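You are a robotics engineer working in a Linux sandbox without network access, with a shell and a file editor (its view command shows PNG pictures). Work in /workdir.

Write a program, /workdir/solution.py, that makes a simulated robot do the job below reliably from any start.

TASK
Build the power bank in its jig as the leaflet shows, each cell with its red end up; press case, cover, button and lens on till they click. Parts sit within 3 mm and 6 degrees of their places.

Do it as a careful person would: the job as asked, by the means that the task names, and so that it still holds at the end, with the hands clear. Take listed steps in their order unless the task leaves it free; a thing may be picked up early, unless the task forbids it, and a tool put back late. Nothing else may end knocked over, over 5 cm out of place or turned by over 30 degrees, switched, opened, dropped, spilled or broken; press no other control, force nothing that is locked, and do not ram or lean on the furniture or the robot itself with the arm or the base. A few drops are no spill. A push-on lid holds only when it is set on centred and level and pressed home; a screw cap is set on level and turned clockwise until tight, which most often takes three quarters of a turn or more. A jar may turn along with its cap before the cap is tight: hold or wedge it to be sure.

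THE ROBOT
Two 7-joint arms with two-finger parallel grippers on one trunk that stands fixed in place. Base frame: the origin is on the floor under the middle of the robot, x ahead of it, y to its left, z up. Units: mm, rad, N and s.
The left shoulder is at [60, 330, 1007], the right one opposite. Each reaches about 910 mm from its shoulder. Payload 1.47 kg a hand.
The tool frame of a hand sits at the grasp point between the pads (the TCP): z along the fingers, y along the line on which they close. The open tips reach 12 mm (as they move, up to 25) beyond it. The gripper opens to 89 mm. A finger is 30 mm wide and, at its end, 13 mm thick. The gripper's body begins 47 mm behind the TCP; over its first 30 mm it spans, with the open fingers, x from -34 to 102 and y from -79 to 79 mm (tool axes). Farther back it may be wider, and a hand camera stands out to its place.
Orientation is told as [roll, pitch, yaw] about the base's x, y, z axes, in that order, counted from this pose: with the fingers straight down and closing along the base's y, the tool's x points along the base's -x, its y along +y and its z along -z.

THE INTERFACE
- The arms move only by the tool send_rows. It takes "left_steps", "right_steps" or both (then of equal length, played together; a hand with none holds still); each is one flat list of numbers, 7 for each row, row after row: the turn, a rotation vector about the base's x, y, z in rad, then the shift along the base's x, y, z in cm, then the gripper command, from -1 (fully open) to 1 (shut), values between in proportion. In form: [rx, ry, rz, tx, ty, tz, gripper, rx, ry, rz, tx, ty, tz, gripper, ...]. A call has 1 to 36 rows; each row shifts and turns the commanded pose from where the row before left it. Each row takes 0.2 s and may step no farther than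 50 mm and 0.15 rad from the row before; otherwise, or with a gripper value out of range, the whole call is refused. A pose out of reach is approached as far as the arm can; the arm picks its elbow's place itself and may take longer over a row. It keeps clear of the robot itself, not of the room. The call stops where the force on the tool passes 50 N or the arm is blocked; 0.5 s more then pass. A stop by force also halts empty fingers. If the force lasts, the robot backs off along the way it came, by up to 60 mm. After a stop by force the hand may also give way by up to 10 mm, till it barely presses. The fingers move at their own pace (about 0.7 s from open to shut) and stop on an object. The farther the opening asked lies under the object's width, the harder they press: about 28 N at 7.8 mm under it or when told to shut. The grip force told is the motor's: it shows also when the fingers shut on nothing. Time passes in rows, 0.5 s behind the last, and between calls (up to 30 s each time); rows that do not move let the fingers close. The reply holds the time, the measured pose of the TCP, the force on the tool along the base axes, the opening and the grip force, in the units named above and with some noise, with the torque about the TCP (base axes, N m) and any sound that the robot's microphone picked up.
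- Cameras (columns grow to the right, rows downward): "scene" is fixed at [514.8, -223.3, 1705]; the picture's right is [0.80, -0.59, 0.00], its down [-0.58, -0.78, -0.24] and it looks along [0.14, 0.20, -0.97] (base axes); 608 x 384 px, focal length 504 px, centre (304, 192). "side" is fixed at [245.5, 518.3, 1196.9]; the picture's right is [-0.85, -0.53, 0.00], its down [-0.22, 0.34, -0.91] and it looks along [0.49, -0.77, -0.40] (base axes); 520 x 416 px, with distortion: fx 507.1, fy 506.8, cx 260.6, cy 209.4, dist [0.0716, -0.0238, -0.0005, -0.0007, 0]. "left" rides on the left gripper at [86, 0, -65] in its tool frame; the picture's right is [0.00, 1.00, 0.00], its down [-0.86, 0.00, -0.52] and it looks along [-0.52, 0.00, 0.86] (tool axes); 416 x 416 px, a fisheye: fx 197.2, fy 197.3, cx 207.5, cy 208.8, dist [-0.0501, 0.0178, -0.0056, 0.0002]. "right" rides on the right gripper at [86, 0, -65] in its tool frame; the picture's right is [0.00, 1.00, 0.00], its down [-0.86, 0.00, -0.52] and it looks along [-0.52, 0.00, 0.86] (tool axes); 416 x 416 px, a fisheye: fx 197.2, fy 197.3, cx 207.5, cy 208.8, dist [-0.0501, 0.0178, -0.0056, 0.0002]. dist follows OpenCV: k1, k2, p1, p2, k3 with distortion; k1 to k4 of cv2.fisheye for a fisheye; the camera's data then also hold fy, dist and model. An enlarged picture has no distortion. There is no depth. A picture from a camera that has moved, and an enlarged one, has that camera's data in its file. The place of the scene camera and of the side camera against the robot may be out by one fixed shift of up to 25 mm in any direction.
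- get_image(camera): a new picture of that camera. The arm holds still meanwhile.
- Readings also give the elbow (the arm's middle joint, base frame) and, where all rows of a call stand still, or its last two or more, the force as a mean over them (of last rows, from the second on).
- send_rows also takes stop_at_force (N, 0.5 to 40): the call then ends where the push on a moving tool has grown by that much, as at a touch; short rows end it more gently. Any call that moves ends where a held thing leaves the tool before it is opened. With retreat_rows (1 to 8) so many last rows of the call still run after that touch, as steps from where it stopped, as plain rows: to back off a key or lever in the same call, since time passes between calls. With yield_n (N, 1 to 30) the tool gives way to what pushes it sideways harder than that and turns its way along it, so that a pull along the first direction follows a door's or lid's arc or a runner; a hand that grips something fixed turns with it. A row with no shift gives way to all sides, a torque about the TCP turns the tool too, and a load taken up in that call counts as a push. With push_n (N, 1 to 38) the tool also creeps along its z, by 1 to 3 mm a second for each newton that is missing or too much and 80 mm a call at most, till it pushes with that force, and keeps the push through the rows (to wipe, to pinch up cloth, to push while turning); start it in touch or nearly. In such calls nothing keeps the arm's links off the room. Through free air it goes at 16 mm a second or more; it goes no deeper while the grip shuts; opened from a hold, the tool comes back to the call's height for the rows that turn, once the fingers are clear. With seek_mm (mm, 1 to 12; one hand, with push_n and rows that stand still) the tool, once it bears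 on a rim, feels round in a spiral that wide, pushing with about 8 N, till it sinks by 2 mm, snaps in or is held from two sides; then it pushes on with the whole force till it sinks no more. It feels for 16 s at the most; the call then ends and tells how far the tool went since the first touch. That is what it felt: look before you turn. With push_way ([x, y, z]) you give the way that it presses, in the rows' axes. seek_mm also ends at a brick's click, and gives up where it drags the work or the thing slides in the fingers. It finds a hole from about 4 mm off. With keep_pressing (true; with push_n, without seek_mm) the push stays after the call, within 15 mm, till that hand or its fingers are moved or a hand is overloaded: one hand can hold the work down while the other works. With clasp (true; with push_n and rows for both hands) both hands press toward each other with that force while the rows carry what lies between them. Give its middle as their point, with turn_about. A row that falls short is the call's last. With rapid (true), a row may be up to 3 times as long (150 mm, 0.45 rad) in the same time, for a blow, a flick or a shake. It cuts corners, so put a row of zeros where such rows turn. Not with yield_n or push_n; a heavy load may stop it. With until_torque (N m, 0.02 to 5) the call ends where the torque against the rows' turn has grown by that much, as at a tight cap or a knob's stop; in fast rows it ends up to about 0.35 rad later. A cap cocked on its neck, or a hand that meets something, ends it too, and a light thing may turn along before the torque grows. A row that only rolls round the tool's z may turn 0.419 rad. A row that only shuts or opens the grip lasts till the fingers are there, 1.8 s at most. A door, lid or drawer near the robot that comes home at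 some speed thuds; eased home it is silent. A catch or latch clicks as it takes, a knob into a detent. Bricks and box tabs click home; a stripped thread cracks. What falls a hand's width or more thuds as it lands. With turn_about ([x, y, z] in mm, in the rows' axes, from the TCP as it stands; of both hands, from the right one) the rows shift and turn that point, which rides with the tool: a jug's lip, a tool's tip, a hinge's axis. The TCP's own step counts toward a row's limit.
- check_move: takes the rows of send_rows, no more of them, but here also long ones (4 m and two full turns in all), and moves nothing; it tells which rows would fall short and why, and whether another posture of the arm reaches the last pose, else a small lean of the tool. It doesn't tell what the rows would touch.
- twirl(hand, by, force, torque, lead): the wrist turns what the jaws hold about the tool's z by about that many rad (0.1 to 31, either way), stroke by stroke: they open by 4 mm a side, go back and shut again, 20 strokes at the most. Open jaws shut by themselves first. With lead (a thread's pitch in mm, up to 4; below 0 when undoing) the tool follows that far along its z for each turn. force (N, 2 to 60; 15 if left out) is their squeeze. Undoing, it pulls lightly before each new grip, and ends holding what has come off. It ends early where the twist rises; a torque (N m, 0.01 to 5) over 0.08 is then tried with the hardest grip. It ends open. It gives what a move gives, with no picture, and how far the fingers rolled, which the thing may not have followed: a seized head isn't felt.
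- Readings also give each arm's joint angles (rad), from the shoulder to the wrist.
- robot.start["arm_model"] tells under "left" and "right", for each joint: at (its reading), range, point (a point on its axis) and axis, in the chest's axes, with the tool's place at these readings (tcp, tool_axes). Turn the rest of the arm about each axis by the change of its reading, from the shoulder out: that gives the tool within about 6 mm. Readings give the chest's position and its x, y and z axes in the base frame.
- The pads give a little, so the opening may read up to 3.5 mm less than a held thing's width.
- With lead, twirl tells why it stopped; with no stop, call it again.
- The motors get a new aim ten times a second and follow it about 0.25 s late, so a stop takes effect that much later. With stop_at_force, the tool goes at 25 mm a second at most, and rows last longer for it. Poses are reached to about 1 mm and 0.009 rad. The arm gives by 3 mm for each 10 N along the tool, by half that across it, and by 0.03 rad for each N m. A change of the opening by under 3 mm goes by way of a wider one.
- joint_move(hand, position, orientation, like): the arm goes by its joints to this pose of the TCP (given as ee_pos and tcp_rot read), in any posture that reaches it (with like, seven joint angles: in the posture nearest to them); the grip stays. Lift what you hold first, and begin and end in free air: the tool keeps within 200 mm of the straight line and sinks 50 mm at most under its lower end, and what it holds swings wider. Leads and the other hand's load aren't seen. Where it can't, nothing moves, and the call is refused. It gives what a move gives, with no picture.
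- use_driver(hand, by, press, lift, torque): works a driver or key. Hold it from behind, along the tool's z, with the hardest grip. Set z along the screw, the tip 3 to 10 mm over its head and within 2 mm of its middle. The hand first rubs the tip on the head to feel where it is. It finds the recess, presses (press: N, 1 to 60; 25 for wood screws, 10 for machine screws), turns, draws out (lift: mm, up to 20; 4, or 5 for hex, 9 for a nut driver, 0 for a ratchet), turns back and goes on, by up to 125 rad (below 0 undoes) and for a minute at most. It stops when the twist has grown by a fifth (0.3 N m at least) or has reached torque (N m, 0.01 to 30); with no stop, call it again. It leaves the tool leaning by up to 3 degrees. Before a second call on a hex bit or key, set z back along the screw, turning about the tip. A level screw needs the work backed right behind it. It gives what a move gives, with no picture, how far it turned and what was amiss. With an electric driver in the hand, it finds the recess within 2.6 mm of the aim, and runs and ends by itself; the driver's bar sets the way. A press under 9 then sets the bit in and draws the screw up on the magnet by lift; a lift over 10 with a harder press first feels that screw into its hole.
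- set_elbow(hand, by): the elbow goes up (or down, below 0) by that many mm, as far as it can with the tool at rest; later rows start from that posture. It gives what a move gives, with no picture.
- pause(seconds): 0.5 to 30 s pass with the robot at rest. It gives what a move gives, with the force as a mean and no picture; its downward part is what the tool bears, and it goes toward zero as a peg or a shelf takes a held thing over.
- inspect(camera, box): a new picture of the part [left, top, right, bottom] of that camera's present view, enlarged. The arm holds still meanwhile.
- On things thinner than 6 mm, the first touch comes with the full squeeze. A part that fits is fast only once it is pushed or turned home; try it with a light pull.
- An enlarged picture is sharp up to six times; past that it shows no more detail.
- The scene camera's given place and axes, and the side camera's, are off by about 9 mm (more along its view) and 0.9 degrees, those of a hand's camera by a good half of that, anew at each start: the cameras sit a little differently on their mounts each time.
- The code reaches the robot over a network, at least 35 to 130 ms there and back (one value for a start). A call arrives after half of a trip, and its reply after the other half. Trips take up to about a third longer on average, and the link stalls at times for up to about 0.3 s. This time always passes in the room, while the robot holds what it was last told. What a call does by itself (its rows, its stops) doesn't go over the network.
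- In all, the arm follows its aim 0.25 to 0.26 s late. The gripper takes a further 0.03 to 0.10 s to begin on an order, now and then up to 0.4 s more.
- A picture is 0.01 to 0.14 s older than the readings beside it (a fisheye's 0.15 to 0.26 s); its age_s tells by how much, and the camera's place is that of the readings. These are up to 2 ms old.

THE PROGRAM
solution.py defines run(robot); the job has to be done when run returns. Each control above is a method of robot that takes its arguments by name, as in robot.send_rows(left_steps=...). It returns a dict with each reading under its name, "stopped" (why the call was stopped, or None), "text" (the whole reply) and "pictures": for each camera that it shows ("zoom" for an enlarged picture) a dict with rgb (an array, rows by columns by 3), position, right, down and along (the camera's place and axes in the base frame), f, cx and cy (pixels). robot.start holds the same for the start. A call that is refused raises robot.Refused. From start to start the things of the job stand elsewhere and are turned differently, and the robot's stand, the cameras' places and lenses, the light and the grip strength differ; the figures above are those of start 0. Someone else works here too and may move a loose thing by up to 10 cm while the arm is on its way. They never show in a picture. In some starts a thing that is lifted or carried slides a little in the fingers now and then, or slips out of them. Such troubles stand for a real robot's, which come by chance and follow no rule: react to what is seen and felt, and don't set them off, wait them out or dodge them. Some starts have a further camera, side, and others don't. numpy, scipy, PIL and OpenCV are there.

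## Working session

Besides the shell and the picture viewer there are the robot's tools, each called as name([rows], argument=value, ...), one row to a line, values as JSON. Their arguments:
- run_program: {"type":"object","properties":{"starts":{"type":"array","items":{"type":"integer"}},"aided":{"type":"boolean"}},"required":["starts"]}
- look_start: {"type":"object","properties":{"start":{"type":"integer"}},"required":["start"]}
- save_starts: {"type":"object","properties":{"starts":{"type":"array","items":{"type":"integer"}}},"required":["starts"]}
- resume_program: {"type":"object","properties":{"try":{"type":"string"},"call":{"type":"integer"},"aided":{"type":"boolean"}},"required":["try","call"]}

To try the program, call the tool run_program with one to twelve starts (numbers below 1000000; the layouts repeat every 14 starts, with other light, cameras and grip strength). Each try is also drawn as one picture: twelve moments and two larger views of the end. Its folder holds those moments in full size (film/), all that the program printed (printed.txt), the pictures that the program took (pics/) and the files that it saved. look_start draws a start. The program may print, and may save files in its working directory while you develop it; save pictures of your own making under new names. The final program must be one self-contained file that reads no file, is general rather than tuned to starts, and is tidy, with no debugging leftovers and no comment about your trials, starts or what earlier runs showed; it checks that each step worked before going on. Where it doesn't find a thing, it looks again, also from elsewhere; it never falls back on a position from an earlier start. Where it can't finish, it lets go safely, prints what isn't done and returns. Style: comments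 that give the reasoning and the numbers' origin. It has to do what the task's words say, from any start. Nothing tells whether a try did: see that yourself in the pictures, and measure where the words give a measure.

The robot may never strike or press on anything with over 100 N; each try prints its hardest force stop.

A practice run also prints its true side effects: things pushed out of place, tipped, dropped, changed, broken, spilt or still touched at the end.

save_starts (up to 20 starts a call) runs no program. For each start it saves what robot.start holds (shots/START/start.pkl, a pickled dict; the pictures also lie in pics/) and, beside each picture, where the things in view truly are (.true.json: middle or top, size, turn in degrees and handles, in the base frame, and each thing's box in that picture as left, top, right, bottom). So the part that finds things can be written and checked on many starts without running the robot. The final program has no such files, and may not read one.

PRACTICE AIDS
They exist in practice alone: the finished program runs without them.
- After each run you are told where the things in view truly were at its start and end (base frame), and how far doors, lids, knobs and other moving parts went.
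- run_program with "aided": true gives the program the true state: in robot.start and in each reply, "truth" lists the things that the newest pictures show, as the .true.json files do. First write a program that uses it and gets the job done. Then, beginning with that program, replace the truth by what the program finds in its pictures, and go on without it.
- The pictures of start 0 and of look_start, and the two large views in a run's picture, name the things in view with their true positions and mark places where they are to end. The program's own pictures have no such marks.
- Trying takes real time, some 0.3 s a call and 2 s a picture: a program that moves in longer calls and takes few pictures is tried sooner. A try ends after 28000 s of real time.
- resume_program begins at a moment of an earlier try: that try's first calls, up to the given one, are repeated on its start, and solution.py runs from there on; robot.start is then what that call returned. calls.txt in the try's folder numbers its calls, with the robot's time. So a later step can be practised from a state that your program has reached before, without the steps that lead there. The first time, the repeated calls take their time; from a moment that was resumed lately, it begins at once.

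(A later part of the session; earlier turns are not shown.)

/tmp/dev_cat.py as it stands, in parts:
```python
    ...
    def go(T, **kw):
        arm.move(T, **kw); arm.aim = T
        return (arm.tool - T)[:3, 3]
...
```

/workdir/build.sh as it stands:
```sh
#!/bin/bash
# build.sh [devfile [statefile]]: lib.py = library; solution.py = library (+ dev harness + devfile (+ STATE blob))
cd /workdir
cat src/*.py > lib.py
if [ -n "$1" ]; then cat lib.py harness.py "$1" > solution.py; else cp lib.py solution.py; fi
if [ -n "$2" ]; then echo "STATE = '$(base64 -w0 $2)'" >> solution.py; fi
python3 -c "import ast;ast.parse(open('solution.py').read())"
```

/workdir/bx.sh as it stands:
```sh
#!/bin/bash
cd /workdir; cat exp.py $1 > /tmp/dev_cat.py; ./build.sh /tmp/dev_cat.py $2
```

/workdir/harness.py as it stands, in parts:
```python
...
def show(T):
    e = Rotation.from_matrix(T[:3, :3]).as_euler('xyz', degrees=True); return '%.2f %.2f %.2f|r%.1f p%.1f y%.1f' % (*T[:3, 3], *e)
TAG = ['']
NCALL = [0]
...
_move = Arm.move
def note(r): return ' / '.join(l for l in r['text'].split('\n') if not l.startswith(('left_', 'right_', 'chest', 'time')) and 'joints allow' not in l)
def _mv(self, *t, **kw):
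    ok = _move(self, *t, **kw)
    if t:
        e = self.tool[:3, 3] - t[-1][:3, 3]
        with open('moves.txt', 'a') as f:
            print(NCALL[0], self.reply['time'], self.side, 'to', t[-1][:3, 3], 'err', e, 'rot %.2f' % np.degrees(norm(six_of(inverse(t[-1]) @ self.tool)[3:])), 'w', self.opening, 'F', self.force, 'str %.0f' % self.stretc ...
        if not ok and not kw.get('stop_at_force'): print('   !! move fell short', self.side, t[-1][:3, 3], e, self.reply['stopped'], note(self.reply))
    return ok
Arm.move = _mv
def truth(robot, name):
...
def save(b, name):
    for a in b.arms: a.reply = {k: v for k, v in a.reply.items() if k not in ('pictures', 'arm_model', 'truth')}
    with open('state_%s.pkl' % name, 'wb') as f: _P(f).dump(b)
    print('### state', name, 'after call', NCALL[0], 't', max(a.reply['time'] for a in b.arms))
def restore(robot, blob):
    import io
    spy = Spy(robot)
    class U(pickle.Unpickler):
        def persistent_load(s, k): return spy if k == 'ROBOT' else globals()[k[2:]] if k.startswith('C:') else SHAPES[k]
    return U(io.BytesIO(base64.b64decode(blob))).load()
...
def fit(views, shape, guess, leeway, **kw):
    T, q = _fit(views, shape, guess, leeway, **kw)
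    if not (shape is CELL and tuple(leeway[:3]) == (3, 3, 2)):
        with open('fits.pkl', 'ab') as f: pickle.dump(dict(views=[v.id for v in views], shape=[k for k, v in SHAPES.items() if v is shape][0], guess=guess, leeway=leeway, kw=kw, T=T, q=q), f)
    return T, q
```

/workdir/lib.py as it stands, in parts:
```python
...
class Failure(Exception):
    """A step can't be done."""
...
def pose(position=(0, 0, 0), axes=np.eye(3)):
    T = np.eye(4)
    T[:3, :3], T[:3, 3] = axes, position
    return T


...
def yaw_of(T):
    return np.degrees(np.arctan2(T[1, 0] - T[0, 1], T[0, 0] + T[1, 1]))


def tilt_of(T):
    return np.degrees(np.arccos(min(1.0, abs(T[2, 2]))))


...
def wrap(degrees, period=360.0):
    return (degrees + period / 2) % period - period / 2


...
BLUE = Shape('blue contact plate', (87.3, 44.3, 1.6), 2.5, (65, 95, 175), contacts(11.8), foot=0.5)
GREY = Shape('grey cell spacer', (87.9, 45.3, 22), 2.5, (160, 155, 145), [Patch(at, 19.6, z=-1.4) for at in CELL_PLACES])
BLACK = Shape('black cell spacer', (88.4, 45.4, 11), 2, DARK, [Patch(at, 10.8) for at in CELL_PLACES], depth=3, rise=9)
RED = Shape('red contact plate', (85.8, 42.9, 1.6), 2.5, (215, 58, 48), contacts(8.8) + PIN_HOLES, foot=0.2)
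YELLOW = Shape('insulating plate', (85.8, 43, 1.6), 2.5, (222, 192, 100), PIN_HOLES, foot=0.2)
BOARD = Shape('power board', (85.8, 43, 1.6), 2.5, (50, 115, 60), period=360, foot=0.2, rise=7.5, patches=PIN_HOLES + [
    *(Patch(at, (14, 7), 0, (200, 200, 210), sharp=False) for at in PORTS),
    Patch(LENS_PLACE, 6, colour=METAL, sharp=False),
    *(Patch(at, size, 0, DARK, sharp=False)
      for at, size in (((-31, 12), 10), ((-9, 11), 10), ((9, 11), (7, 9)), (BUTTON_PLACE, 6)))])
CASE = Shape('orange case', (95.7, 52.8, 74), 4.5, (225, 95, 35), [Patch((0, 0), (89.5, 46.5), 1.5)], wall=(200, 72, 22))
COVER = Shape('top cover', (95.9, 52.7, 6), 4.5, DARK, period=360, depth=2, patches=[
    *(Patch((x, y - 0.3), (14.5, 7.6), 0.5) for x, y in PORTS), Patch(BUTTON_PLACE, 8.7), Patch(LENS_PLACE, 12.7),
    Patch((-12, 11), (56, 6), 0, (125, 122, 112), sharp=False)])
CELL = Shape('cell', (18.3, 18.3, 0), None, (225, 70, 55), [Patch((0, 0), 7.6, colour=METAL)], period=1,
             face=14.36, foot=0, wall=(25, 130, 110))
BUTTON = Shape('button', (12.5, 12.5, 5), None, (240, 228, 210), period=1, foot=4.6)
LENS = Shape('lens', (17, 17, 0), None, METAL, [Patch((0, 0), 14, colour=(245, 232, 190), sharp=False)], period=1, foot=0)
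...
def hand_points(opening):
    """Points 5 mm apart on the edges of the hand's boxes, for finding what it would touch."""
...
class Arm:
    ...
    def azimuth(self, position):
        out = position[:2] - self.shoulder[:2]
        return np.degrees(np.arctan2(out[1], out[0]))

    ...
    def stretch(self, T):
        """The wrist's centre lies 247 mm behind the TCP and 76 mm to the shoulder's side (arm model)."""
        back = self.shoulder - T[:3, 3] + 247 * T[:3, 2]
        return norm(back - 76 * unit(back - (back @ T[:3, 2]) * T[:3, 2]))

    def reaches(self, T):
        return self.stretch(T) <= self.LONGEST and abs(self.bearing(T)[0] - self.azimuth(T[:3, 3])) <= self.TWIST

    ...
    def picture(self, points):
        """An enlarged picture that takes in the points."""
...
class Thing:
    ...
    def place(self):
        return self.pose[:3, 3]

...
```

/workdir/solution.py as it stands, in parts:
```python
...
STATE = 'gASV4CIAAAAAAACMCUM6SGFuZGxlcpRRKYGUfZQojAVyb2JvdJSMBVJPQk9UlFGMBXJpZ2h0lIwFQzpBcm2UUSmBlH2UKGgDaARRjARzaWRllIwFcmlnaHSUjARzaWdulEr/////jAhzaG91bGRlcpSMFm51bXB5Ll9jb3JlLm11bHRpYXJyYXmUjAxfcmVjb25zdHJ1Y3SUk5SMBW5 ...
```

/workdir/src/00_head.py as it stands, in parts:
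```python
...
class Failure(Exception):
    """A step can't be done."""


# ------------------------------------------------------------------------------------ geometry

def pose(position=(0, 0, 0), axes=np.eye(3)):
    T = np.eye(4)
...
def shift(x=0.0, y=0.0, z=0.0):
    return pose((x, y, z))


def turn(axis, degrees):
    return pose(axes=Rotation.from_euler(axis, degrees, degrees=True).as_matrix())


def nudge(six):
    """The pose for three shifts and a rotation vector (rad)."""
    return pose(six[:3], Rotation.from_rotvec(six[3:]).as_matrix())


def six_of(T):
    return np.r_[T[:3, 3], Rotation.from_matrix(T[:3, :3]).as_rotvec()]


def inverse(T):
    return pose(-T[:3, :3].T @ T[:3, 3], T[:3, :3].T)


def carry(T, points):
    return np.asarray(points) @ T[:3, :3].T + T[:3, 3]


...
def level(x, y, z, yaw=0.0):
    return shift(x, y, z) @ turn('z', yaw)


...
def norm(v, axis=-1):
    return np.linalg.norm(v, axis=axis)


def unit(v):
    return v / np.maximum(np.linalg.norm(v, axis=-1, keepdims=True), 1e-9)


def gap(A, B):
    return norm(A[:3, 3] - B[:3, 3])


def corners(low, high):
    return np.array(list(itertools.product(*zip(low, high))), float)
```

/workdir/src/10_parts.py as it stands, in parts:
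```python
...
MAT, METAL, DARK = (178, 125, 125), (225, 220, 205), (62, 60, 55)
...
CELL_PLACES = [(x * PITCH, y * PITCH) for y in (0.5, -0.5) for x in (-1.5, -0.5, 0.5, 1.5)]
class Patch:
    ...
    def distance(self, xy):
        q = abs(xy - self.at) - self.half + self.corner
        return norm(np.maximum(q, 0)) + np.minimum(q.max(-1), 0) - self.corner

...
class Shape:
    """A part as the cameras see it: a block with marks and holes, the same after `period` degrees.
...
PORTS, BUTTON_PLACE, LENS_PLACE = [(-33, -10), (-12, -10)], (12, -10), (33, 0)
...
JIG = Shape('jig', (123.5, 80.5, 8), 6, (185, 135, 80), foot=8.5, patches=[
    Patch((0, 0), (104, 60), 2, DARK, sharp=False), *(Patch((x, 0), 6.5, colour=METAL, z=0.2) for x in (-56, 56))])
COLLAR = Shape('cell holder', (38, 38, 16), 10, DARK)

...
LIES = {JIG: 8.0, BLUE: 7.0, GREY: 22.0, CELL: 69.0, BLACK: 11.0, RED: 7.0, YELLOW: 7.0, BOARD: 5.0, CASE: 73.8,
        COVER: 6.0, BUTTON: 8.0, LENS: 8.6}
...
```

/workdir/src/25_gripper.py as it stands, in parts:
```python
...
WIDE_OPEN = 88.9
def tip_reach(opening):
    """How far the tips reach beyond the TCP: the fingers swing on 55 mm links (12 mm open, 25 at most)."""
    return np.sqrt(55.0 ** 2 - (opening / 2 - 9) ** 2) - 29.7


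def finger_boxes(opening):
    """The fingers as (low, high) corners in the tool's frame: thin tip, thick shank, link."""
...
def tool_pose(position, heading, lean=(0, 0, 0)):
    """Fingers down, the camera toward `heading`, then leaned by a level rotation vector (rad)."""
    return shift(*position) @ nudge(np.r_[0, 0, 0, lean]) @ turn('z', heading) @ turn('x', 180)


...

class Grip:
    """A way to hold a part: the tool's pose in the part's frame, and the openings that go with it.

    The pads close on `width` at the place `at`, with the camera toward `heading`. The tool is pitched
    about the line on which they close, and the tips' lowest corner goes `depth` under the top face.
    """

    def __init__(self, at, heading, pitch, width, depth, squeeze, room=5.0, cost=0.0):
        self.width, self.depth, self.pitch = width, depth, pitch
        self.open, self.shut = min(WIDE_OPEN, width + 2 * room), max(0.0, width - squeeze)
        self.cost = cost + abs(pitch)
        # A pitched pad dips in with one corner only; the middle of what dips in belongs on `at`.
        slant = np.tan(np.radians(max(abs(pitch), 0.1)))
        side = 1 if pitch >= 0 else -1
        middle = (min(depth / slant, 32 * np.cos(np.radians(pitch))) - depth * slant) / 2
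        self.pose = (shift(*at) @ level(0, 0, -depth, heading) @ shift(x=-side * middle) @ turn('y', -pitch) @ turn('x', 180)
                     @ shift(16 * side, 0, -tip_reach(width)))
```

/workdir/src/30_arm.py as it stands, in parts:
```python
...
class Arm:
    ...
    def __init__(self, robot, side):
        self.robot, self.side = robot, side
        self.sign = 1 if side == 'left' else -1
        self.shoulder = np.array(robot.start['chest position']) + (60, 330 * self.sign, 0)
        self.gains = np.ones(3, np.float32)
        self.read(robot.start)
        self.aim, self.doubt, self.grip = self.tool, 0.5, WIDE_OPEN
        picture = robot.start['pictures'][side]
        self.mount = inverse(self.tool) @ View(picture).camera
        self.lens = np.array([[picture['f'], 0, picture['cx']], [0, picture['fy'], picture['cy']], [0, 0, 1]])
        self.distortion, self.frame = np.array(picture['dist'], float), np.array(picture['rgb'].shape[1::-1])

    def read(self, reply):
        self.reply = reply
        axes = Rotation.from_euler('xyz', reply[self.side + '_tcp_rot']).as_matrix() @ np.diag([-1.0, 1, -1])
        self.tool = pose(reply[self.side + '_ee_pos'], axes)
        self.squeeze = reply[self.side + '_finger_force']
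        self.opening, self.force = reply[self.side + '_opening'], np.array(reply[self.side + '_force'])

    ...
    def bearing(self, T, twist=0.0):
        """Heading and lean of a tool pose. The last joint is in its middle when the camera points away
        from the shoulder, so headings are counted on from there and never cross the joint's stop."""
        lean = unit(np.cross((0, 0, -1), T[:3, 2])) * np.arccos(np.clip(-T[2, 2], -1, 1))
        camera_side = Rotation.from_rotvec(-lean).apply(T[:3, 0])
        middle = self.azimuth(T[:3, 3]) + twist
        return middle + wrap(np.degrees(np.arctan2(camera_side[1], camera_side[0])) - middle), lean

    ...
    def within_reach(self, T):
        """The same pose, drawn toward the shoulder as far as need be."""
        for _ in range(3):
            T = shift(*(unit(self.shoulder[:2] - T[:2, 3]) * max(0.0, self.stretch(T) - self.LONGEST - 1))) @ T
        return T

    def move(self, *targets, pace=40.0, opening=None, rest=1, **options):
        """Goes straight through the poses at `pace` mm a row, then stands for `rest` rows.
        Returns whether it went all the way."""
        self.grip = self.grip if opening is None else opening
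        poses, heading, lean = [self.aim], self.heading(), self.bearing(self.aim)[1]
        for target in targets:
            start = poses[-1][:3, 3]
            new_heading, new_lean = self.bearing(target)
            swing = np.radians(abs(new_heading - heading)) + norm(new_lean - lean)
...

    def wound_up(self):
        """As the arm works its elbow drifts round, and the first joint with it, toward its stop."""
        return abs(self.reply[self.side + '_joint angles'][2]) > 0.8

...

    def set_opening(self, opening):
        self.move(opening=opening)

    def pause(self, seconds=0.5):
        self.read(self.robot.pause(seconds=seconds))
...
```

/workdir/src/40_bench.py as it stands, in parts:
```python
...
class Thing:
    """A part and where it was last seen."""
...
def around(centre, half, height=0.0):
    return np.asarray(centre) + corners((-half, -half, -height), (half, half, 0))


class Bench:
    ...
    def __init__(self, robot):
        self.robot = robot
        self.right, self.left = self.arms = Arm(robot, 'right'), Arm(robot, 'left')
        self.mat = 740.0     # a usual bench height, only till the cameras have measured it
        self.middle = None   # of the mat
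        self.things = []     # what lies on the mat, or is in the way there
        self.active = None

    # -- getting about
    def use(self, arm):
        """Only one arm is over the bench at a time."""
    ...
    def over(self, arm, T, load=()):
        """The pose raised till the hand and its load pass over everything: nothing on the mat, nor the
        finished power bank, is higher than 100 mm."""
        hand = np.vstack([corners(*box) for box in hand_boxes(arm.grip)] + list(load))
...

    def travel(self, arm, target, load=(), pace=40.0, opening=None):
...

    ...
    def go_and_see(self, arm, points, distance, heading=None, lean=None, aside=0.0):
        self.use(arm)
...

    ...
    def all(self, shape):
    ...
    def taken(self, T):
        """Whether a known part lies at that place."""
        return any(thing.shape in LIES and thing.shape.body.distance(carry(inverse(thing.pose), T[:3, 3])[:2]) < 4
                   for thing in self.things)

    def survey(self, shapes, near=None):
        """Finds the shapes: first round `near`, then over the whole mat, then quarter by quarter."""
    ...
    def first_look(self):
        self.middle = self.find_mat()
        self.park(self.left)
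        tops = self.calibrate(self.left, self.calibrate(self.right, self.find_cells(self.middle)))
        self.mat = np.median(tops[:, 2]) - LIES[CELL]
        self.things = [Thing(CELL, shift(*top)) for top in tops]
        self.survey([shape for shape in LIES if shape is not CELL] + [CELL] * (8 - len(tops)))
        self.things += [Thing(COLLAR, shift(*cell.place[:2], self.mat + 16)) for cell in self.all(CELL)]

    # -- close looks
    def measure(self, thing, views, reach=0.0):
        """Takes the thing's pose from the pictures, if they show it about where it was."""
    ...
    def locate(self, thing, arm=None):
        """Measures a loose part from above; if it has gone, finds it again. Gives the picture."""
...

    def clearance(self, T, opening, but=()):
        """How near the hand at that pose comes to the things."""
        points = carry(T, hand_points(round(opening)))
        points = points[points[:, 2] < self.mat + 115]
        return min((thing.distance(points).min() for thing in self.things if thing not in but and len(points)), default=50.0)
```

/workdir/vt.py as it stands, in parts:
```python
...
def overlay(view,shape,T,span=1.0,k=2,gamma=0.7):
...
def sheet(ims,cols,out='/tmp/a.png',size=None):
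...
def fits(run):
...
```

```bash
cd /workdir
python3 - <<'EOF'
p='src/30_arm.py'; s=open(p).read()
a=s.index("    def move(self"); b=s.index("    def wound_up")
s=s[:a]+'''    def path(self, targets, pace):
        """Poses on straight lines through the targets, `pace` mm and 0.14 rad apart at most."""
        poses, heading, lean = [self.aim], self.heading(), self.bearing(self.aim)[1]
        for target in targets:
            start = poses[-1][:3, 3]
            new_heading, new_lean = self.bearing(target)
            swing = np.radians(abs(new_heading - heading)) + norm(new_lean - lean)
            count = int(np.ceil(max(norm(target[:3, 3] - start) / pace, swing / 0.14, 1e-6)))
            for t in np.arange(1, count + 1) / count:
                poses.append(self.within_reach(tool_pose(
                    start + t * (target[:3, 3] - start), heading + t * (new_heading - heading), lean + t * (new_lean - lean))))
            heading, lean = new_heading, new_lean
        return poses

    def send(self, poses, **options):
        command = float(np.clip(1 - 2 * self.grip / WIDE_OPEN, -1, 1))
        rows = []
        for a, b in zip(poses, poses[1:]):
            rows += [*Rotation.from_matrix(b[:3, :3] @ a[:3, :3].T).as_rotvec(), *(b - a)[:3, 3] / 10, command]
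        self.read(self.robot.send_rows(**{self.side + '_steps': [float(v) for v in rows]}, **options))

    def move(self, *targets, pace=40.0, force=None):
        """Goes through the poses at `pace` mm a row. With `force` it stops at a touch and returns False.

        Rows are steps from the commanded pose, which no reading shows. The tool comes to rest some 1 mm
        from it after a fast move and 0.45 mm after a slow one, so `aim` is a weighted mean of readings."""
        poses = self.path(targets, pace)
        length = sum(gap(a, b) for a, b in zip(poses, poses[1:]))
        poses.append(poses[-1])
        for first in range(0, len(poses) - 1, 36):
            leg = poses[first:first + 37]
            self.send(leg, **({'stop_at_force': force} if force else {}))
            self.aim, stopped = leg[-1], self.reply['stopped'] or ''
            if 'as was asked' in stopped:  # the command stays on its line, as far along as the tool got
                self.rest_on(min(leg, key=lambda T: gap(T, self.tool)), unit((leg[-1] - leg[0])[:3, 3]))
                return False
            if stopped:
                self.aim, self.doubt = self.tool, 0.3
                raise Miss(f'the {self.side} arm {stopped}')
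        miss = six_of(inverse(self.aim) @ self.tool)
        if norm(miss[:3]) > 7 or norm(miss[3:]) > 0.05:
            self.aim, self.doubt = self.tool, 9.0
            raise Miss(f'the {self.side} arm fell short by {norm(miss[:3]):.0f} mm')
        if length > 2.5 and norm(self.force) < 2.5:
            gain = self.doubt / (self.doubt + (0.2 if pace <= 5 and length > 8 else 1.2))
            self.aim, self.doubt = self.aim @ nudge(miss * gain), (1 - gain) * self.doubt + 0.003
        return True

    def rest_on(self, T, way):
        self.aim = shift(*way * (way @ (self.tool - T)[:3, 3])) @ T
        self.doubt = max(self.doubt, 0.1)

    def settle(self, target, tolerance=0.5):
        """Comes to the pose slowly, and works off what is left of the sideways error."""
        self.move(target, pace=3)
        for _ in range(4):
            error = (self.tool - target)[:2, 3]
            if norm(error) < tolerance:
                break
            self.move(shift(*-0.7 * error) @ self.aim)

    def push(self, force, rows=8):
        """Pushes straight down with that force."""
        self.send([self.aim] * (rows + 1), push_n=force, push_way=[0, 0, -1])
        self.rest_on(self.aim, np.array([0, 0, 1.0]))

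'''+s[b:]
s=s.replace('''    def set_opening(self, opening):
        self.move(opening=opening)
''','''    def set_opening(self, opening):
        self.grip = opening
        self.send([self.aim] * 2)
''')
s=s.replace("self.aim, self.doubt, self.grip = self.tool, 0.5, WIDE_OPEN","self.aim, self.doubt, self.grip = self.tool, 0.5, WIDE_OPEN  # doubt: the variance of the aim")
s=s.replace('''        self.gains = np.ones(3, np.float32)
        self.read(robot.start)''','''        self.gains, self.clicks = np.ones(3, np.float32), 0
        self.read(robot.start)''')
s=s.replace('''        self.reply = reply
''','''        self.reply = reply
        self.clicks += any(sound in str(reply.get('heard')) for sound in ('snap', 'click'))
''')
open(p,'w').write(s)
p='src/00_head.py'; s=open(p).read()
s=s.replace('''    """A step can't be done."""
''','''    """A step can't be done."""


class Miss(Failure):
    """An attempt went wrong; another may succeed."""
''')
open(p,'w').write(s)
p='src/25_gripper.py'; s=open(p).read()
a=s.index("class Grip:")
s=s[:a]+'''def lowest(T, opening):
    """The height of the tips' lowest point; their corners are rounded by 3 mm."""
    tips = np.vstack([corners(*box) for box in finger_boxes(opening)[:2]])
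    return carry(T, tips)[:, 2].min() + 3 * (abs(T[2, 0]) + abs(T[2, 2]) - 1)


class Grip:
    """A way to hold a part: the tool's pose in the part's frame, and the openings that go with it.

    The pads close on `width` at the place `at`, with the camera toward `heading`. The tool is pitched
    about the line on which they close, and the tips' lowest corner goes `depth` under that place.
    The opening asked is `squeeze` under the width, at about 3 N a mm. `feel`: go down till a touch.
    """

    def __init__(self, heading, pitch, width, depth, squeeze, at=(0, 0, 0), room=5.0, cost=0.0, feel=False):
        self.width, self.depth, self.at, self.feel = width, depth, np.array(at, float), feel
        self.open, self.shut = min(WIDE_OPEN, width + 2 * room), max(0.0, width - squeeze)
        self.cost = cost + abs(pitch)
        # A pitched pad dips in with one corner only; the middle of what dips in belongs on `at`.
        angle, side = np.radians(max(abs(pitch), 0.1)), 1 if pitch >= 0 else -1
        corner = depth + 3 * (np.sin(angle) + np.cos(angle) - 1)
        middle = (min(corner / np.tan(angle), 32 * np.cos(angle)) - corner * np.tan(angle)) / 2
        self.pose = (shift(*at) @ level(0, 0, -corner, heading) @ shift(x=-side * middle) @ turn('y', -pitch)
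                     @ turn('x', 180) @ shift(16 * side, 0, -tip_reach(width)))


def grips(headings, *sizes, pitches=range(-45, 46, 5), **details):
    return [Grip(heading, pitch, *sizes, **details) for heading in headings for pitch in pitches]


ACROSS, ALONG, ANY_WAY = (0, 180), (90, -90), range(0, 360, 30)


def plate_grips(headings, width, cost=0):
    """A thin plate gets a light squeeze, as a hard one makes it spring out; and as deep a hold as it allows."""
    return [grip for depth, extra in ((4.5, 0), (3.0, 12), (1.6, 30))
            for grip in grips(headings, width, depth, 3.2, room=3.5, cost=cost + extra)]


# Upright, the hand reaches 724 mm. Beyond that it must pitch outward, and so close along the far parts,
# which lie crosswise. Where a part is too long for that, it is held by something on it.
GRIPS = {
    BLUE: plate_grips(ACROSS, 45),
    GREY: grips(ACROSS, 46, 10, 6),
    CELL: grips(ANY_WAY, 18.3, 9, 7, room=6, pitches=(0, -6, 6, -12, 12, -20, 20, -30, 30)),
    BLACK: grips(ACROSS, 46, 7, 6) + grips(ALONG, 46.5, 7.5, 5, at=(0, 0, 9), cost=50),  # by its pins
    RED: plate_grips(ALONG, 86) + plate_grips(ACROSS, 43, cost=10),
    YELLOW: plate_grips(ALONG, 86) + plate_grips(ACROSS, 43, cost=10),
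    BOARD: grips(ALONG, 35, 6, 5, at=(-22.5, -10, 7.5), room=4) + plate_grips(ACROSS, 43, cost=30),  # by its ports
    CASE: grips(ACROSS, 53, 18, 8) + [grip for x in (-46.4, 46.4)  # by an end wall
                                      for grip in grips(ALONG, 3.2, 16, 8, at=(x, 0, 0), cost=40)],
    COVER: grips(ACROSS, 53, 2.5, 3.2, room=3.5) + grips(  # by the outer slot and the other end
        ALONG, 73.6, 2.3, 3.2, at=(11.2, -10.3, 0), room=3.5, feel=True, pitches=(-40, -35, -30, 30, 35, 40)),
    BUTTON: grips(ANY_WAY, 12.5, 3.5, 3.5, room=3.5),
    LENS: grips(ANY_WAY, 17, 3.2, 3.5, room=3.5)}
'''
open(p,'w').write(s)
EOF
grep -n "opening=\|rest=" src/*.py
```

```text
src/20_vision.py:22:    def __init__(self, picture, tool=None, opening=0.0):
src/40_bench.py:70:    def travel(self, arm, target, load=(), pace=40.0, opening=None):
src/40_bench.py:72:        return arm.move(up, down, target, pace=pace, opening=opening)
src/50_handling.py:42:        self.travel(arm, hover @ thing.pose @ grip.pose, opening=grip.open)
```

```bash
cd /workdir && python3 - <<'EOF'
p='src/40_bench.py'; s=open(p).read()
s=s.replace('''    def travel(self, arm, target, load=(), pace=40.0, opening=None):
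        up, down = self.over(arm, arm.aim, load), self.over(arm, target, load)
        return arm.move(up, down, target, pace=pace, opening=opening)
''','''    def travel(self, arm, target, load=(), pace=40.0):
        arm.move(self.over(arm, arm.aim, load), self.over(arm, target, load), target, pace=pace)
''')
s=s.replace('''        self.things = []     # what lies on the mat, or is in the way there
''','''        self.things = []     # what lies on the mat, or is in the way there
        self.built = []      # the parts in their places
''')
s=s.replace('''                   for thing in self.things)

    def survey''','''                   for thing in self.things + self.built)

    def survey''')
a=s.index("    def clearance(")
s=s[:a]+'''    def clearance(self, T, opening, things):
        """How near the hand at that pose comes to the things, or its body to the mat."""
        points = carry(T, hand_points(round(opening)))
        body = points[hand_points(round(opening))[:, 2] < -20, 2].min() - self.mat - 8
        points = points[points[:, 2] < self.mat + 115]
        return min([body] + [thing.distance(points).min() for thing in things if len(points)])
'''
s=s.replace('''        self.things += [Thing(COLLAR, shift(*cell.place[:2], self.mat + 16)) for cell in self.all(CELL)]
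''','''        self.things += [Thing(COLLAR, shift(*cell.place[:2], self.mat + 18)) for cell in self.all(CELL)]
        self.things.append(Thing(BRACKETS, shift(z=12) @ self.all(JIG)[0].pose))
''')
open(p,'w').write(s)
p='src/10_parts.py'; s=open(p).read()
s=s.replace("COLLAR = Shape('cell holder', (38, 38, 16), 10, DARK)","COLLAR = Shape('cell holder', (38, 38, 18), 10, DARK)\nBRACKETS = Shape('jig brackets', (109, 66, 20), 0, DARK)")
open(p,'w').write(s)
EOF
cat > src/50_handling.py <<'EOF'

# ------------------------------------------------------------------------------------ handling

class Seat:
    """Where a part belongs. It first meets its guides `entry` mm over that pose, and the finger tips
    must stay above the height `floor`."""

    def __init__(self, shape, T, entry, floor):
        self.shape, self.pose, self.entry, self.floor = shape, T, entry, floor

    def poses(self):
        return [self.pose @ turn('z', yaw) for yaw in range(0, 360, max(self.shape.period, 30))]

    def release(self, place, opening):
        """How far over its seat the part must be let go, with the tool at `place` when it is seated."""
        return self.floor + 0.8 - lowest(place, opening)


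class Hold:
    """A part in a hand, or about to be: `pose` is the part's in the tool's frame."""

    def __init__(self, arm, thing, grip, goal):
        self.arm, self.thing, self.grip, self.goal, self.pose = arm, thing, grip, goal, inverse(grip.pose)

    def tool_for(self, T):
        return T @ inverse(self.pose)

    def load(self):
        shape = self.thing.shape
        half = shape.size[:2] / 2
        return [carry(self.pose, corners((*-half, -(65 if shape is CELL else shape.height)), (*half, 0)))]

    def firm(self):
        return self.arm.squeeze > 2 and abs(self.arm.opening - self.grip.width) < 3


class Handler(Bench):
    """Picks parts up and sets them down."""

    def plan(self, thing, seat):
        """The easiest hold that is in reach and clear of the other things at both ends."""
        options = []
        for grip, arm in itertools.product(GRIPS[thing.shape], self.arms):
            pick = thing.pose @ grip.pose
            if not (arm.reaches(pick) and arm.reaches(shift(z=35) @ pick)) or lowest(pick, grip.width) < self.mat - 1:
                continue
            for goal in seat.poses():
                place = goal @ grip.pose
                if arm.reaches(place) and arm.reaches(shift(z=seat.entry + 20) @ place):
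                    cost = grip.cost + 0.3 * tilt_of(pick) + 0.1 * abs(arm.bearing(pick)[0] - arm.bearing(place)[0])
                    cost += 0.5 * max(0.0, arm.stretch(pick) - 625) + (8 if arm is not self.active else 0)
                    options.append((cost, Hold(arm, thing, grip, goal), pick, place))
        others = [other for other in self.things if other is not thing]
        best = (np.inf, None)
        for cost, hold, pick, place in sorted(options, key=lambda option: option[0]):
            if cost > best[0]:
                break
            grip = hold.grip
            place = shift(z=max(0.0, seat.release(place, grip.width))) @ place
            room = min(self.clearance(pick, grip.open, others + self.built), self.clearance(pick, grip.width, others + self.built),
                       self.clearance(place, grip.open, [other for other in others if other.shape not in (JIG, BRACKETS)]))
            if room > 1:
                best = min(best, (cost + 6 * max(0.0, 6 - room), hold), key=lambda option: option[0])
        return best[1]

    def descend(self, arm, target):
        """Goes to a pose near the mat; among the things, which may have been moved, it feels its way."""
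        safe = shift(z=max(0.0, self.mat + 80 - lowest(target, arm.grip))) @ target
        self.travel(arm, safe)
        if gap(safe, target) > 0 and not arm.move(target, pace=5, force=6):
            raise Miss('something is in the way of the hand')

    def pick(self, hold, view, recheck):
        arm, thing, grip = hold.arm, hold.thing, hold.grip
        self.use(arm)
        arm.grip = grip.open
        clear = grip.depth + thing.shape.rise - grip.at[2]  # the tips are then level with the part's top
        self.descend(arm, shift(z=clear + 12) @ thing.pose @ grip.pose)
        close_view, before = arm.picture(thing.points(8)), thing.pose
        if not self.measure(thing, [close_view]) or gap(before, thing.pose) > 3:
            thing.pose = before
            if recheck:
                raise Miss(f'the {thing.shape.name} is not where it was seen')
        elif view:
            self.measure(thing, [view, close_view])
        target = thing.pose @ grip.pose
        # The tips come down in an arc as they close. Where they must graze the mat, or sit in a slot, they
        # feel for it first; then they rise by a little less than the arc, so that they end in touch.
        arc = (tip_reach(grip.width) - tip_reach(grip.open)) * -target[2, 2]
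        feel = grip.feel or lowest(target, grip.width) < self.mat + 1.2
        arm.settle(shift(z=clear + 2) @ target)
        if not arm.move(shift(z=-arc - 2 if feel else 0) @ target, pace=0.8 if feel else 2, force=2.5 if feel else 3.5):
            if grip.depth - arc - (arm.tool - target)[2, 3] < 0.7:
                raise Miss(f'a finger landed on the {thing.shape.name}')
            arm.move(shift(z=max(0.0, arc - 0.5)) @ arm.aim)
        arm.set_opening(grip.shut)
        print('  closed', arm.opening, arm.squeeze, arm.force, 'off', (arm.tool - target)[:3, 3])  # DEV
        hold.pose = inverse(arm.tool) @ thing.pose
        if not hold.firm():
            raise Miss(f'the fingers did not get the {thing.shape.name}')
        self.holding = hold
        arm.move(shift(z=25 if thing.shape is CELL else 12) @ arm.aim, pace=5)

    def look_in_hand(self, hold):
        """Measures how the part sits in the fingers; it may have slid on the way."""
        arm, shape = hold.arm, hold.thing.shape
        view = arm.picture(Thing(shape, arm.tool @ hold.pose).points(12))
        if not hold.firm():
            raise Miss(f'the {shape.name} slipped out of the fingers')
        give = (4, 4, 2, 8, 8, 6) if shape.period > 1 else (3, 3, 1, 0.1, 0.1, 0.1)
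        exact, quality = fit([view], shape, view.tool @ hold.pose, give, span=4 if shape.period > 1 else 2.5)
        d = six_of(inverse(view.tool @ hold.pose) @ exact); print('  in hand q %.2f' % quality, d[:3], np.degrees(d[3:]), arm.opening, arm.squeeze)  # DEV
        if quality > 0.4:
            hold.pose = inverse(view.tool) @ exact

    def set_down(self, hold, seat):
        """Lowers the part into its guides as far as the fingers can go. If it meets an edge, it is lifted,
        looked at and tried again, a little to one side after the first times."""
        arm = hold.arm
        self.travel(arm, shift(z=seat.entry + 16) @ hold.tool_for(hold.goal), hold.load(), pace=30)
        for aside in [(0, 0)] * 2 + [(0.9, 0), (-0.9, 0), (0, 0.9), (0, -0.9), (0, 0)]:
            self.look_in_hand(hold)
            place = hold.tool_for(shift(*aside) @ hold.goal)
            release = seat.release(place, hold.grip.width)
            arm.settle(shift(z=max(seat.entry + 2, release)) @ place)
            if release > seat.entry:
                return
            # The first 3 mm decide, and go slowly so that a touch is a light one.
            if arm.move(shift(z=max(seat.entry - 3, release)) @ place, pace=1, force=3.5) and release < seat.entry - 3:
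                arm.move(shift(z=max(release, -1.5)) @ place, pace=2 if seat.entry < 30 else 4, force=6)
            height = (arm.tool - place)[2, 3]
            print('  set', aside, 'release %.1f' % release, 'at', (arm.tool - place)[:3, 3], arm.force)  # DEV
            if height < max(release + 1.5, 2.2):
                return
            arm.move(shift(z=seat.entry + 6) @ place, pace=5)
        raise Miss(f'the {hold.thing.shape.name} would not go into its place')

    def let_go(self, hold):
        arm = hold.arm
        hold.thing.pose = arm.tool @ hold.pose
        arm.set_opening(hold.grip.open)
        self.holding = None
        arm.move(shift(z=hold.grip.depth + 12) @ arm.aim, pace=5)

    def flatten(self, thing):
        """Pushes a plate that lies askew, with an edge on the mat, back up onto its 7 mm ribs."""
        tilt, half = np.radians(tilt_of(thing.pose)), thing.shape.size[:2] / 2
        slope = thing.pose[2, :2]
        axis = int(abs(slope[1]) > abs(slope[0]))
        frame = level(*thing.place[:2], self.mat, yaw_of(thing.pose)) @ turn('z', 90 * axis + (0 if slope[axis] > 0 else 180))
        # The rib's edge is 7 / sin(tilt) from the plate's; the plate's middle is to end 10 mm past it.
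        stroke = np.clip(7 / np.sin(tilt) - half[axis] + 10, 10, 30)
        others = [other for other in self.things + self.built if other is not thing]
        options = []
        for grip, arm in itertools.product(grips(ACROSS + ALONG, 0, 1.6, 0), self.arms):
            tips = carry(grip.pose, hand_points(0))
            start = frame @ shift(-half[axis] * np.cos(tilt) - tips[tips[:, 2] < 3, 0].max() - 3, 0, 1.6) @ grip.pose
            end = shift(*frame[:3, 0] * (stroke + 3)) @ start
            if arm.reaches(start) and arm.reaches(end) and arm.reaches(shift(z=35) @ start):
                room = min(self.clearance(T, 0, others) for T in (start, end))
                if room > 1:  # the flat of a finger pushes straighter than its edge
                    options.append((grip.cost - 15 * abs(grip.pose[0, 1]) + 6 * max(0.0, 6 - room), arm, start, end))
        if not options:
            raise Failure(f'the {thing.shape.name} lies askew where no finger gets at it')
        _, arm, start, end = min(options, key=lambda option: option[0])
        self.use(arm)
        arm.grip = 0.0
        self.descend(arm, shift(z=4) @ start)
        arm.move(shift(z=-3) @ start, pace=0.8, force=2.5)
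        print('  flatten: touch', (arm.tool - start)[:3, 3], arm.force, 'stroke', stroke)  # DEV
        arm.move(shift(*(end - start)[:3, 3]) @ arm.aim, pace=2.5, force=8)
        print('  flatten: end', (arm.tool - end)[:3, 3], arm.force)  # DEV
        thing.pose = shift(*frame[:3, 0] * stroke) @ thing.pose
        arm.move(shift(*frame[:3, 0] * -3) @ arm.aim, shift(*frame[:2, 0] * -3, 20) @ arm.aim, pace=5)
EOF
cat > src/60_job.py <<'EOF'

# ----------------------------------------------------------------------------------------- job

class Builder(Handler):
    """Takes the leaflet's steps in their order."""

    holding = None

    def install(self, seat, snaps=False):
        """Puts a part in its place, and gives its pose as seen there afterwards."""
        shape, troubles = seat.shape, 0
        thing = min(self.all(shape), key=lambda thing: norm(thing.place - self.right.shoulder))
        print('==', shape.name, self.active.reply['time']); TAG[0] = shape.name  # DEV
        for attempt in range(6):
            try:
                seen_at = thing.pose
                view = self.locate(thing) if attempt or shape is not CELL else None
                hold = self.plan(thing, seat)
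                if tilt_of(thing.pose) > 3 and (not hold or hold.grip.depth < 2):
                    self.flatten(thing)
                    continue
                if not hold:
                    raise Failure(f'no hand gets at the {shape.name}')
                print('  plan', hold.arm.side, 'cost', hold.grip.cost, 'w', hold.grip.width, 'depth', hold.grip.depth, 'tilt %.0f' % tilt_of(thing.pose @ hold.grip.pose), show(thing.pose))  # DEV
                self.pick(hold, view, recheck=not troubles or gap(seen_at, thing.pose) > 2)
                clicks = hold.arm.clicks
                self.set_down(hold, seat)
                self.let_go(hold)
                self.check(hold, seat)
                if snaps and hold.arm.clicks == clicks:
                    self.press(hold.arm, thing)
                    self.check(hold, seat)
                self.things.remove(thing)
                self.built.append(thing)
                return thing.pose
            except Miss as miss:
                print(f'{miss}; trying again')
                troubles += 1
                self.recover()
        raise Failure(f'the {shape.name} could not be put in')

    def recover(self):
        arm = self.active
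        if self.holding and self.holding.firm():
            raise Failure('stuck with a part in the hand')
        if self.holding:
            self.holding.thing.pose = arm.tool @ self.holding.pose
        self.holding = None
        arm.set_opening(min(WIDE_OPEN, max(arm.grip, arm.opening + 5)))
        arm.move(self.over(arm, arm.aim), pace=15)

    def check(self, hold, seat):
        arm, thing, shape = hold.arm, hold.thing, seat.shape
        thing.pose = hold.goal
        view = arm.picture(thing.points(14)) if shape is CELL else self.go_and_see(arm, thing.points(12), 150)
        exact, quality = fit([view], shape, hold.goal, (3, 3, 3, 8, 6, 4) if shape.period > 1 else (3, 3, 2, 0.1, 0.1, 0.1),
                             span=4 if shape.period > 1 else 2)
        off = six_of(inverse(hold.goal) @ exact)
        print('  check q %.2f' % quality, off[:3], np.degrees(off[3:]), 'z over mat %.1f' % (exact[2, 3] - self.mat))  # DEV
        if quality < 0.4 or norm(off[:3]) > 3.5 or np.degrees(norm(off[3:])) > 4:
            raise Failure(f'the {shape.name} does not sit in its place')
        thing.pose = level(*exact[:3, 3], yaw_of(exact))

    def press(self, arm, thing):
        """Presses on the part's top, harder and harder, till it clicks."""
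        clicks = arm.clicks
        grip = Grip(90, 0, 44 if thing.shape is CASE else 0, 0, 0)
        arm = self.right
        self.use(arm)
        clicks = arm.clicks
        target = min((thing.pose @ turn('z', yaw) @ grip.pose for yaw in ((90, 270) if thing.shape is CASE else (0, 90, 180, 270))),
                     key=lambda T: abs(arm.bearing(T)[0] - arm.heading()) + 1000 * (not arm.reaches(T)))
        arm.grip = grip.width
        self.travel(arm, shift(z=15) @ target)
        arm.settle(shift(z=4) @ target)
        arm.move(shift(z=-4) @ target, pace=1, force=3)
        for force in (8, 14, 20, 27, 35):
            if arm.clicks == clicks:
                arm.push(force)
                print('  push', force, (arm.tool - target)[:3, 3], arm.force)  # DEV
        arm.move(shift(z=15) @ arm.aim, pace=5)
        if arm.clicks == clicks:
            raise Failure(f'the {thing.shape.name} did not click')

    def cell_tops(self, spacer):
        """The middle and direction of the eight red ends."""
        guesses = [spacer @ shift(*at, 43.2) for at in CELL_PLACES]
        points = np.vstack([around(T[:3, 3], 16) for T in guesses])
        arm = self.active
        heading = arm.heading()
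        views = [self.go_and_see(arm, points, 150, heading),
                 self.go_and_see(arm, points, 150, heading + 120 * np.sign(arm.azimuth(spacer[:3, 3]) - heading))]
        tops = []
        for guess in guesses:
            T, quality = fit(views, CELL, guess, (3, 3, 3, 0.1, 0.1, 0.1), span=2)
            if quality < 0.5 or gap(T, guess) > 3.5:
                raise Failure('a cell does not stand in its place')
            tops.append(T[:3, 3])
        along = np.array(CELL_PLACES)[:, 0] @ np.array(tops)
        return level(*np.mean(tops, axis=0), np.degrees(np.arctan2(along[1], along[0])))

    def steps(self):
        """Heights are those of the parts' tops over the mat, from the parts' sizes."""
        jig = self.all(JIG)[0]
        self.locate(jig, self.right)
        # The leaflet is drawn from the robot's side, with the ports to the left: a part's x points right.
        base = level(*jig.place[:2], self.mat, wrap(yaw_of(jig.pose) + 90, 180) - 90)
        rim = self.mat + 19.6
        self.install(Seat(BLUE, base @ shift(z=13.2), 8.2, rim))
        grey = self.install(Seat(GREY, base @ shift(z=35.3), 6.4, rim))
        grey = level(*grey[:2, 3], self.mat + 35.3, yaw_of(grey))
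        for at in CELL_PLACES:
            self.install(Seat(CELL, grey @ shift(*at, 43.2), 22, self.mat + 79))
        tops = self.cell_tops(grey)
        black = self.install(Seat(BLACK, level(*tops[:2, 3], self.mat + 79.4, yaw_of(tops)), 10.2, 0))
        pins = level(*black[:2, 3], self.mat + 79.4, wrap(yaw_of(black) + 90, 180) - 90)
        self.install(Seat(RED, pins @ shift(z=1.8), 9, pins[2, 3]))
        self.install(Seat(YELLOW, pins @ shift(z=3.6), 7.2, pins[2, 3]))
        self.install(Seat(BOARD, pins @ shift(z=5.4), 5.4, pins[2, 3]))
        self.finish(base)

    def finish(self, base):
        case = self.install(Seat(CASE, base @ shift(z=94.2), 74, 0), snaps=True)
        case = level(*case[:2, 3], self.mat + 94.2, wrap(yaw_of(case) + 90, 180) - 90)
        cover = self.install(Seat(COVER, case @ shift(z=2), 4, 0), snaps=True)
        for shape, at, head in ((BUTTON, BUTTON_PLACE, 4.6), (LENS, LENS_PLACE, 4.0)):
            top = level(*carry(cover, (*at, 0))[:2], case[2, 3] + 2 + head)
            self.install(Seat(shape, top, LIES[shape] - head, 0), snaps=True)
EOF
cat > exp.py <<'EOF'

def job(robot):
    b = restore(robot, STATE); b.__class__ = Builder
    b.__dict__.setdefault('built', [])
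    for a in b.arms: a.__dict__.setdefault('clicks', 0); a.read(robot.start); a.clicks = 0
    return b
EOF
cat > d11.py <<'EOF'

def run(robot):
    b = job(robot)
    case = level(*b.O[:2, 3], b.mat + 94.2, wrap(yaw_of(b.O) + 90, 180) - 90)
    b.built = [Thing(CASE, case)]
    b.things.append(Thing(BRACKETS, shift(z=12) @ b.all(JIG)[0].pose))
    try:
        cover = b.install(Seat(COVER, case @ shift(z=2), 4, 0), snaps=True)
        b.C = cover; save(b, 'cover')
        for shape, at, head in ((BUTTON, BUTTON_PLACE, 4.6), (LENS, LENS_PLACE, 4.0)):
            top = level(*carry(cover, (*at, 0))[:2], cover[2, 3] + head)
            b.install(Seat(shape, top, LIES[shape] - head, 0), snaps=True)
    except Failure: traceback.print_exc()
EOF
python3 - <<'EOF'
p='/workdir/harness.py'; s=open(p).read()
a=s.index("def _mv("); b=s.index("Arm.move = _mv")
s=s[:a]+'''def _mv(self, *t, **kw):
    try: return _move(self, *t, **kw)
    finally:
        e = self.tool[:3, 3] - t[-1][:3, 3]
        with open('moves.txt', 'a') as f:
            print(NCALL[0], self.reply['time'], self.side, 'to', t[-1][:3, 3], 'err', e, 'rot %.2f' % np.degrees(norm(six_of(inverse(t[-1]) @ self.tool)[3:])), 'w', self.opening, 'F', self.force, 'str %.0f' % self.stretch(t[-1]), 'q', self.reply[self.side + '_joint angles'], kw, (self.reply['stopped'] or '')[:70], file=f)
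'''+s[b:]
open(p,'w').write(s)
EOF
./bx.sh d11.py runs/018_start0/state_case.pkl
```

```text
(no output)
```

resume_program(try="018_start0", call=424)

```text
start 0: the program ran to its end; ended at 904 s after 158 calls; force stops 0; side effects: none; picture: runs/023_start0/film.png
truly, at the start (base frame, mm): blue contact plate middle [573.0, 61.0, 745.0], turned -84.0 degrees; grey cell spacer middle [593.0, -289.0, 748.0], turned -92.0 degrees; round cell middle [707.0, -58.0, 773.0], turned -87.0 degrees; round cell middle [710.0, -108.0, 773.0], turned -87.0 degrees; round cell middle [712.0, -157.0, 773.0], turned -87.0 degrees; round cell middle [715.0, -207.0, 773.0], turned -87.0 degrees; round cell middle [659.0, -60.0, 773.0], turned -87.0 degrees; round cell middle [662.0, -110.0, 773.0], turned -87.0 degrees; round cell middle [665.0, -160.0, 773.0], turned -87.0 degrees; round cell middle [667.0, -210.0, 773.0], turned -87.0 degrees; black cell spacer middle [672.0, 61.0, 747.0], turned -107.0 degrees; red contact plate middle [663.0, -306.0, 745.0], turned -85.0 degrees; insulating plate middle [743.0, 60.0, 745.0], turned -90.0 degrees; power board middle [825.0, 23.0, 742.0], turned -112.0 degrees; orange case middle [738.0, -300.0, 774.0], turned -94.0 degrees; top cover middle [777.0, -152.0, 740.0], turned -95.0 degrees
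truly, at the end (base frame, mm): power board middle [591.0, -117.0, 825.0], turned -91.0 degrees; orange case middle [592.0, -118.0, 794.0], turned -92.0 degrees; top cover middle [592.0, -118.0, 832.0], turned -92.0 degrees; white push button middle [581.0, -130.0, 836.0], turned -75.0 degrees; torch lens middle [591.0, -151.0, 837.0], turned -83.0 degrees; power bank foot middle [592.0, -118.0, 751.0], turned -90.0 degrees; cell rack middle [687.0, -134.0, 746.0], turned -87.0 degrees; lower inner cover middle [585.0, 237.0, 744.0], turned -90.0 degrees; blue back shell middle [715.0, 237.0, 743.0], turned -90.0 degrees; smartphone frame middle [635.0, 372.0, 755.0], turned -90.0 degrees; upper inner cover middle [780.0, 387.0, 744.0], turned -90.0 degrees
0.3  -0.12] 73.6 8.9
   [call 23 t=707.8 send_rows] heard: snap {'heard': 'snap'}
  set (0, 0) release -830.7 at [-0.22 -0.19 -0.16] [-1.5  1.1  3.9]
  check q 0.96 [ 0.13 -0.48  0.51] [ 0.3  -0.08  0.01] z over mat 96.7
### state cover after call 28 t 713.8
== button 713.8
  plan right cost 0.0 w 12.5 depth 3.5 tilt 0 601.07 -16.25 745.16|r0.0 p-0.0 y-0.0
  closed 12.6 10.0 [-0.6 -0.6  0. ] off [-0.08 -0.47 -0.61]
  in hand q 0.75 [0.06 0.13 1.25] [-0.01 -0.   -0.  ] 12.6 9.6
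  set (0, 0) release -832.1 at [0.2  0.35 1.  ] [-0.6  0.2  3.9]
  check q 0.69 [0.07 0.62 1.94] [ 0. -0. -0.] z over mat 103.2
   [call 57 t=757.4 send_rows] heard: snap {'heard': 'snap'}
  check q 0.56 [0.38 0.63 1.92] [ 0. -0. -0.] z over mat 103.2
== lens 761.8
  plan right cost 5.0 w 17 depth 3.2 tilt 5 597.86 -206.68 745.88|r-0.1 p0.0 y-0.0
  closed 13.9 0.1 [ 0.9 -1.5  1.8] off [-0.59  0.26  2.01]
the fingers did not get the lens; trying again
  plan right cost 5.0 w 17 depth 3.2 tilt 5 597.02 -206.36 745.88|r0.1 p-0.0 y-0.0
  closed 13.8 0.3 [-0.5 -0.4  2.3] off [0.76 0.43 2.12]
the fingers did not get the lens; trying again
  plan right cost 5.0 w 17 depth 3.2 tilt 5 597.57 -206.42 745.90|r0.1 p-0.0 y-0.0
  closed 17.7 9.7 [ 0.5 -0.3  0.2] off [-0.62 -0.6   0.64]
  in hand q 0.93 [-0.77 -1.51  1.95] [ 0.03 -0.02 -0.  ] 17.7 10.2
   [call 111 t=837.3 send_rows] heard: snap {'heard': 'snap'}
  set (0, 0) release -832.4 at [-0.25 -1.26  2.73] [ 1.  -1.5 -0.9]
   [call 112 t=838.5 send_rows] heard: pop, pop {'heard': 'pop, pop'}
  in hand q 0.96 [ 0.1  1.6 -1.5] [-0.02 -0.03  0.  ] 17.7 9.1
   [call 117 t=844.1 send_rows] heard: snap {'heard': 'snap'}
  set (0, 0) release -833.9 at [0.34 0.45 3.22] [-1.4 -0.4  3.3]
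the lens slipped out of the fingers; trying again
Traceback (most recent call last):
  File "solution.py", line 1322, in run
    b.install(Seat(shape, top, LIES[shape] - head, 0), snaps=True)
    ~~~~~~~~~^^^^^^^^^^^^^^^^^^^^^^^^^^^^^^^^^^^^^^^^^^^^^^^^^^^^^
  File "solution.py", line 1130, in install
    view = self.locate(thing) if attempt or shape is not CELL else None
           ~~~~~~~~~~~^^^^^^^
  File "solution.py", line 925, in locate
    self.refind(thing)
    ~~~~~~~~~~~^^^^^^^
  File "solution.py", line 930, in refind
    self.survey([thing.shape], thing.place)
    ~~~~~~~~~~~^^^^^^^^^^^^^^^^^^^^^^^^^^^^
  File "solution.py", line 885, in survey
    raise Failure('not found: ' + ', '.join(shape.name for shape in shapes))
<run_path>.Failure: not found: lens
```

```bash
cd /workdir && head -8 runs/023_start0/printed.txt; python3 - <<'EOF'
from vt import *
V=load(23); print([(v.id,v.tag[:3],v.call) for v in V])
F=fits(23)
sel=[f for f in F if f['shape'] in('BUTTON','LENS') and len(f['views'])==1 and f['views'][0]<=20]
import lib
ims=[overlay(V[f['views'][0]],getattr(lib,f['shape']),f['T'],k=1) for f in sel]
print([(f['views'],round(f['q'],2)) for f in sel])
sheet(ims[:15],5,size=330)
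EOF
```

```text
== top cover 673.6
  plan right cost 30.0 w 73.6 depth 2.3 tilt 30 777.04 -152.05 743.10|r0.1 p-0.2 y-95.2
  closed 73.6 8.6 [-0.2  0.2  0.2] off [0.43 0.13 0.19]
  in hand q 0.86 [ 0.07 -0.07 -0.46] [ 0.43 -0.3  -0.12] 73.6 8.9
   [call 23 t=707.8 send_rows] heard: snap {'heard': 'snap'}
  set (0, 0) release -830.7 at [-0.22 -0.19 -0.16] [-1.5  1.1  3.9]
  check q 0.96 [ 0.13 -0.48  0.51] [ 0.3  -0.08  0.01] z over mat 96.7
### state cover after call 28 t 713.8
[(0, 'top', 3), (1, 'top', 7), (2, 'top', 19), (3, 'top', 28), (4, 'but', 31), (5, 'but', 35), (6, 'but', 42), (7, 'but', 54), (8, 'but', 61), (9, 'len', 64), (10, 'len', 68), (11, 'len', 78), (12, 'len', 82), (13, 'len', 90), (14, 'len', 94), (15, 'len', 105), (16, 'len', 114), (17, 'len', 120), (18, 'len', 125), (19, 'len', 128), (20, 'len', 131), (21, 'len', 134), (22, 'len', 137), (23, 'len', 141), (24, 'len', 144), (25, 'len', 148), (26, 'len', 151), (27, 'len', 155), (28, 'len', 158)]
[([4], np.float64(0.75)), ([5], np.float64(1.0)), ([6], np.float64(0.75)), ([7], np.float64(0.69)), ([8], np.float64(0.56)), ([9], np.float64(0.75)), ([10], np.float64(0.77)), ([11], np.float64(0.8)), ([12], np.float64(0.89)), ([13], np.float64(0.86)), ([14], np.float64(0.86)), ([15], np.float64(0.93)), ([16], np.float64(0.96))]
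```

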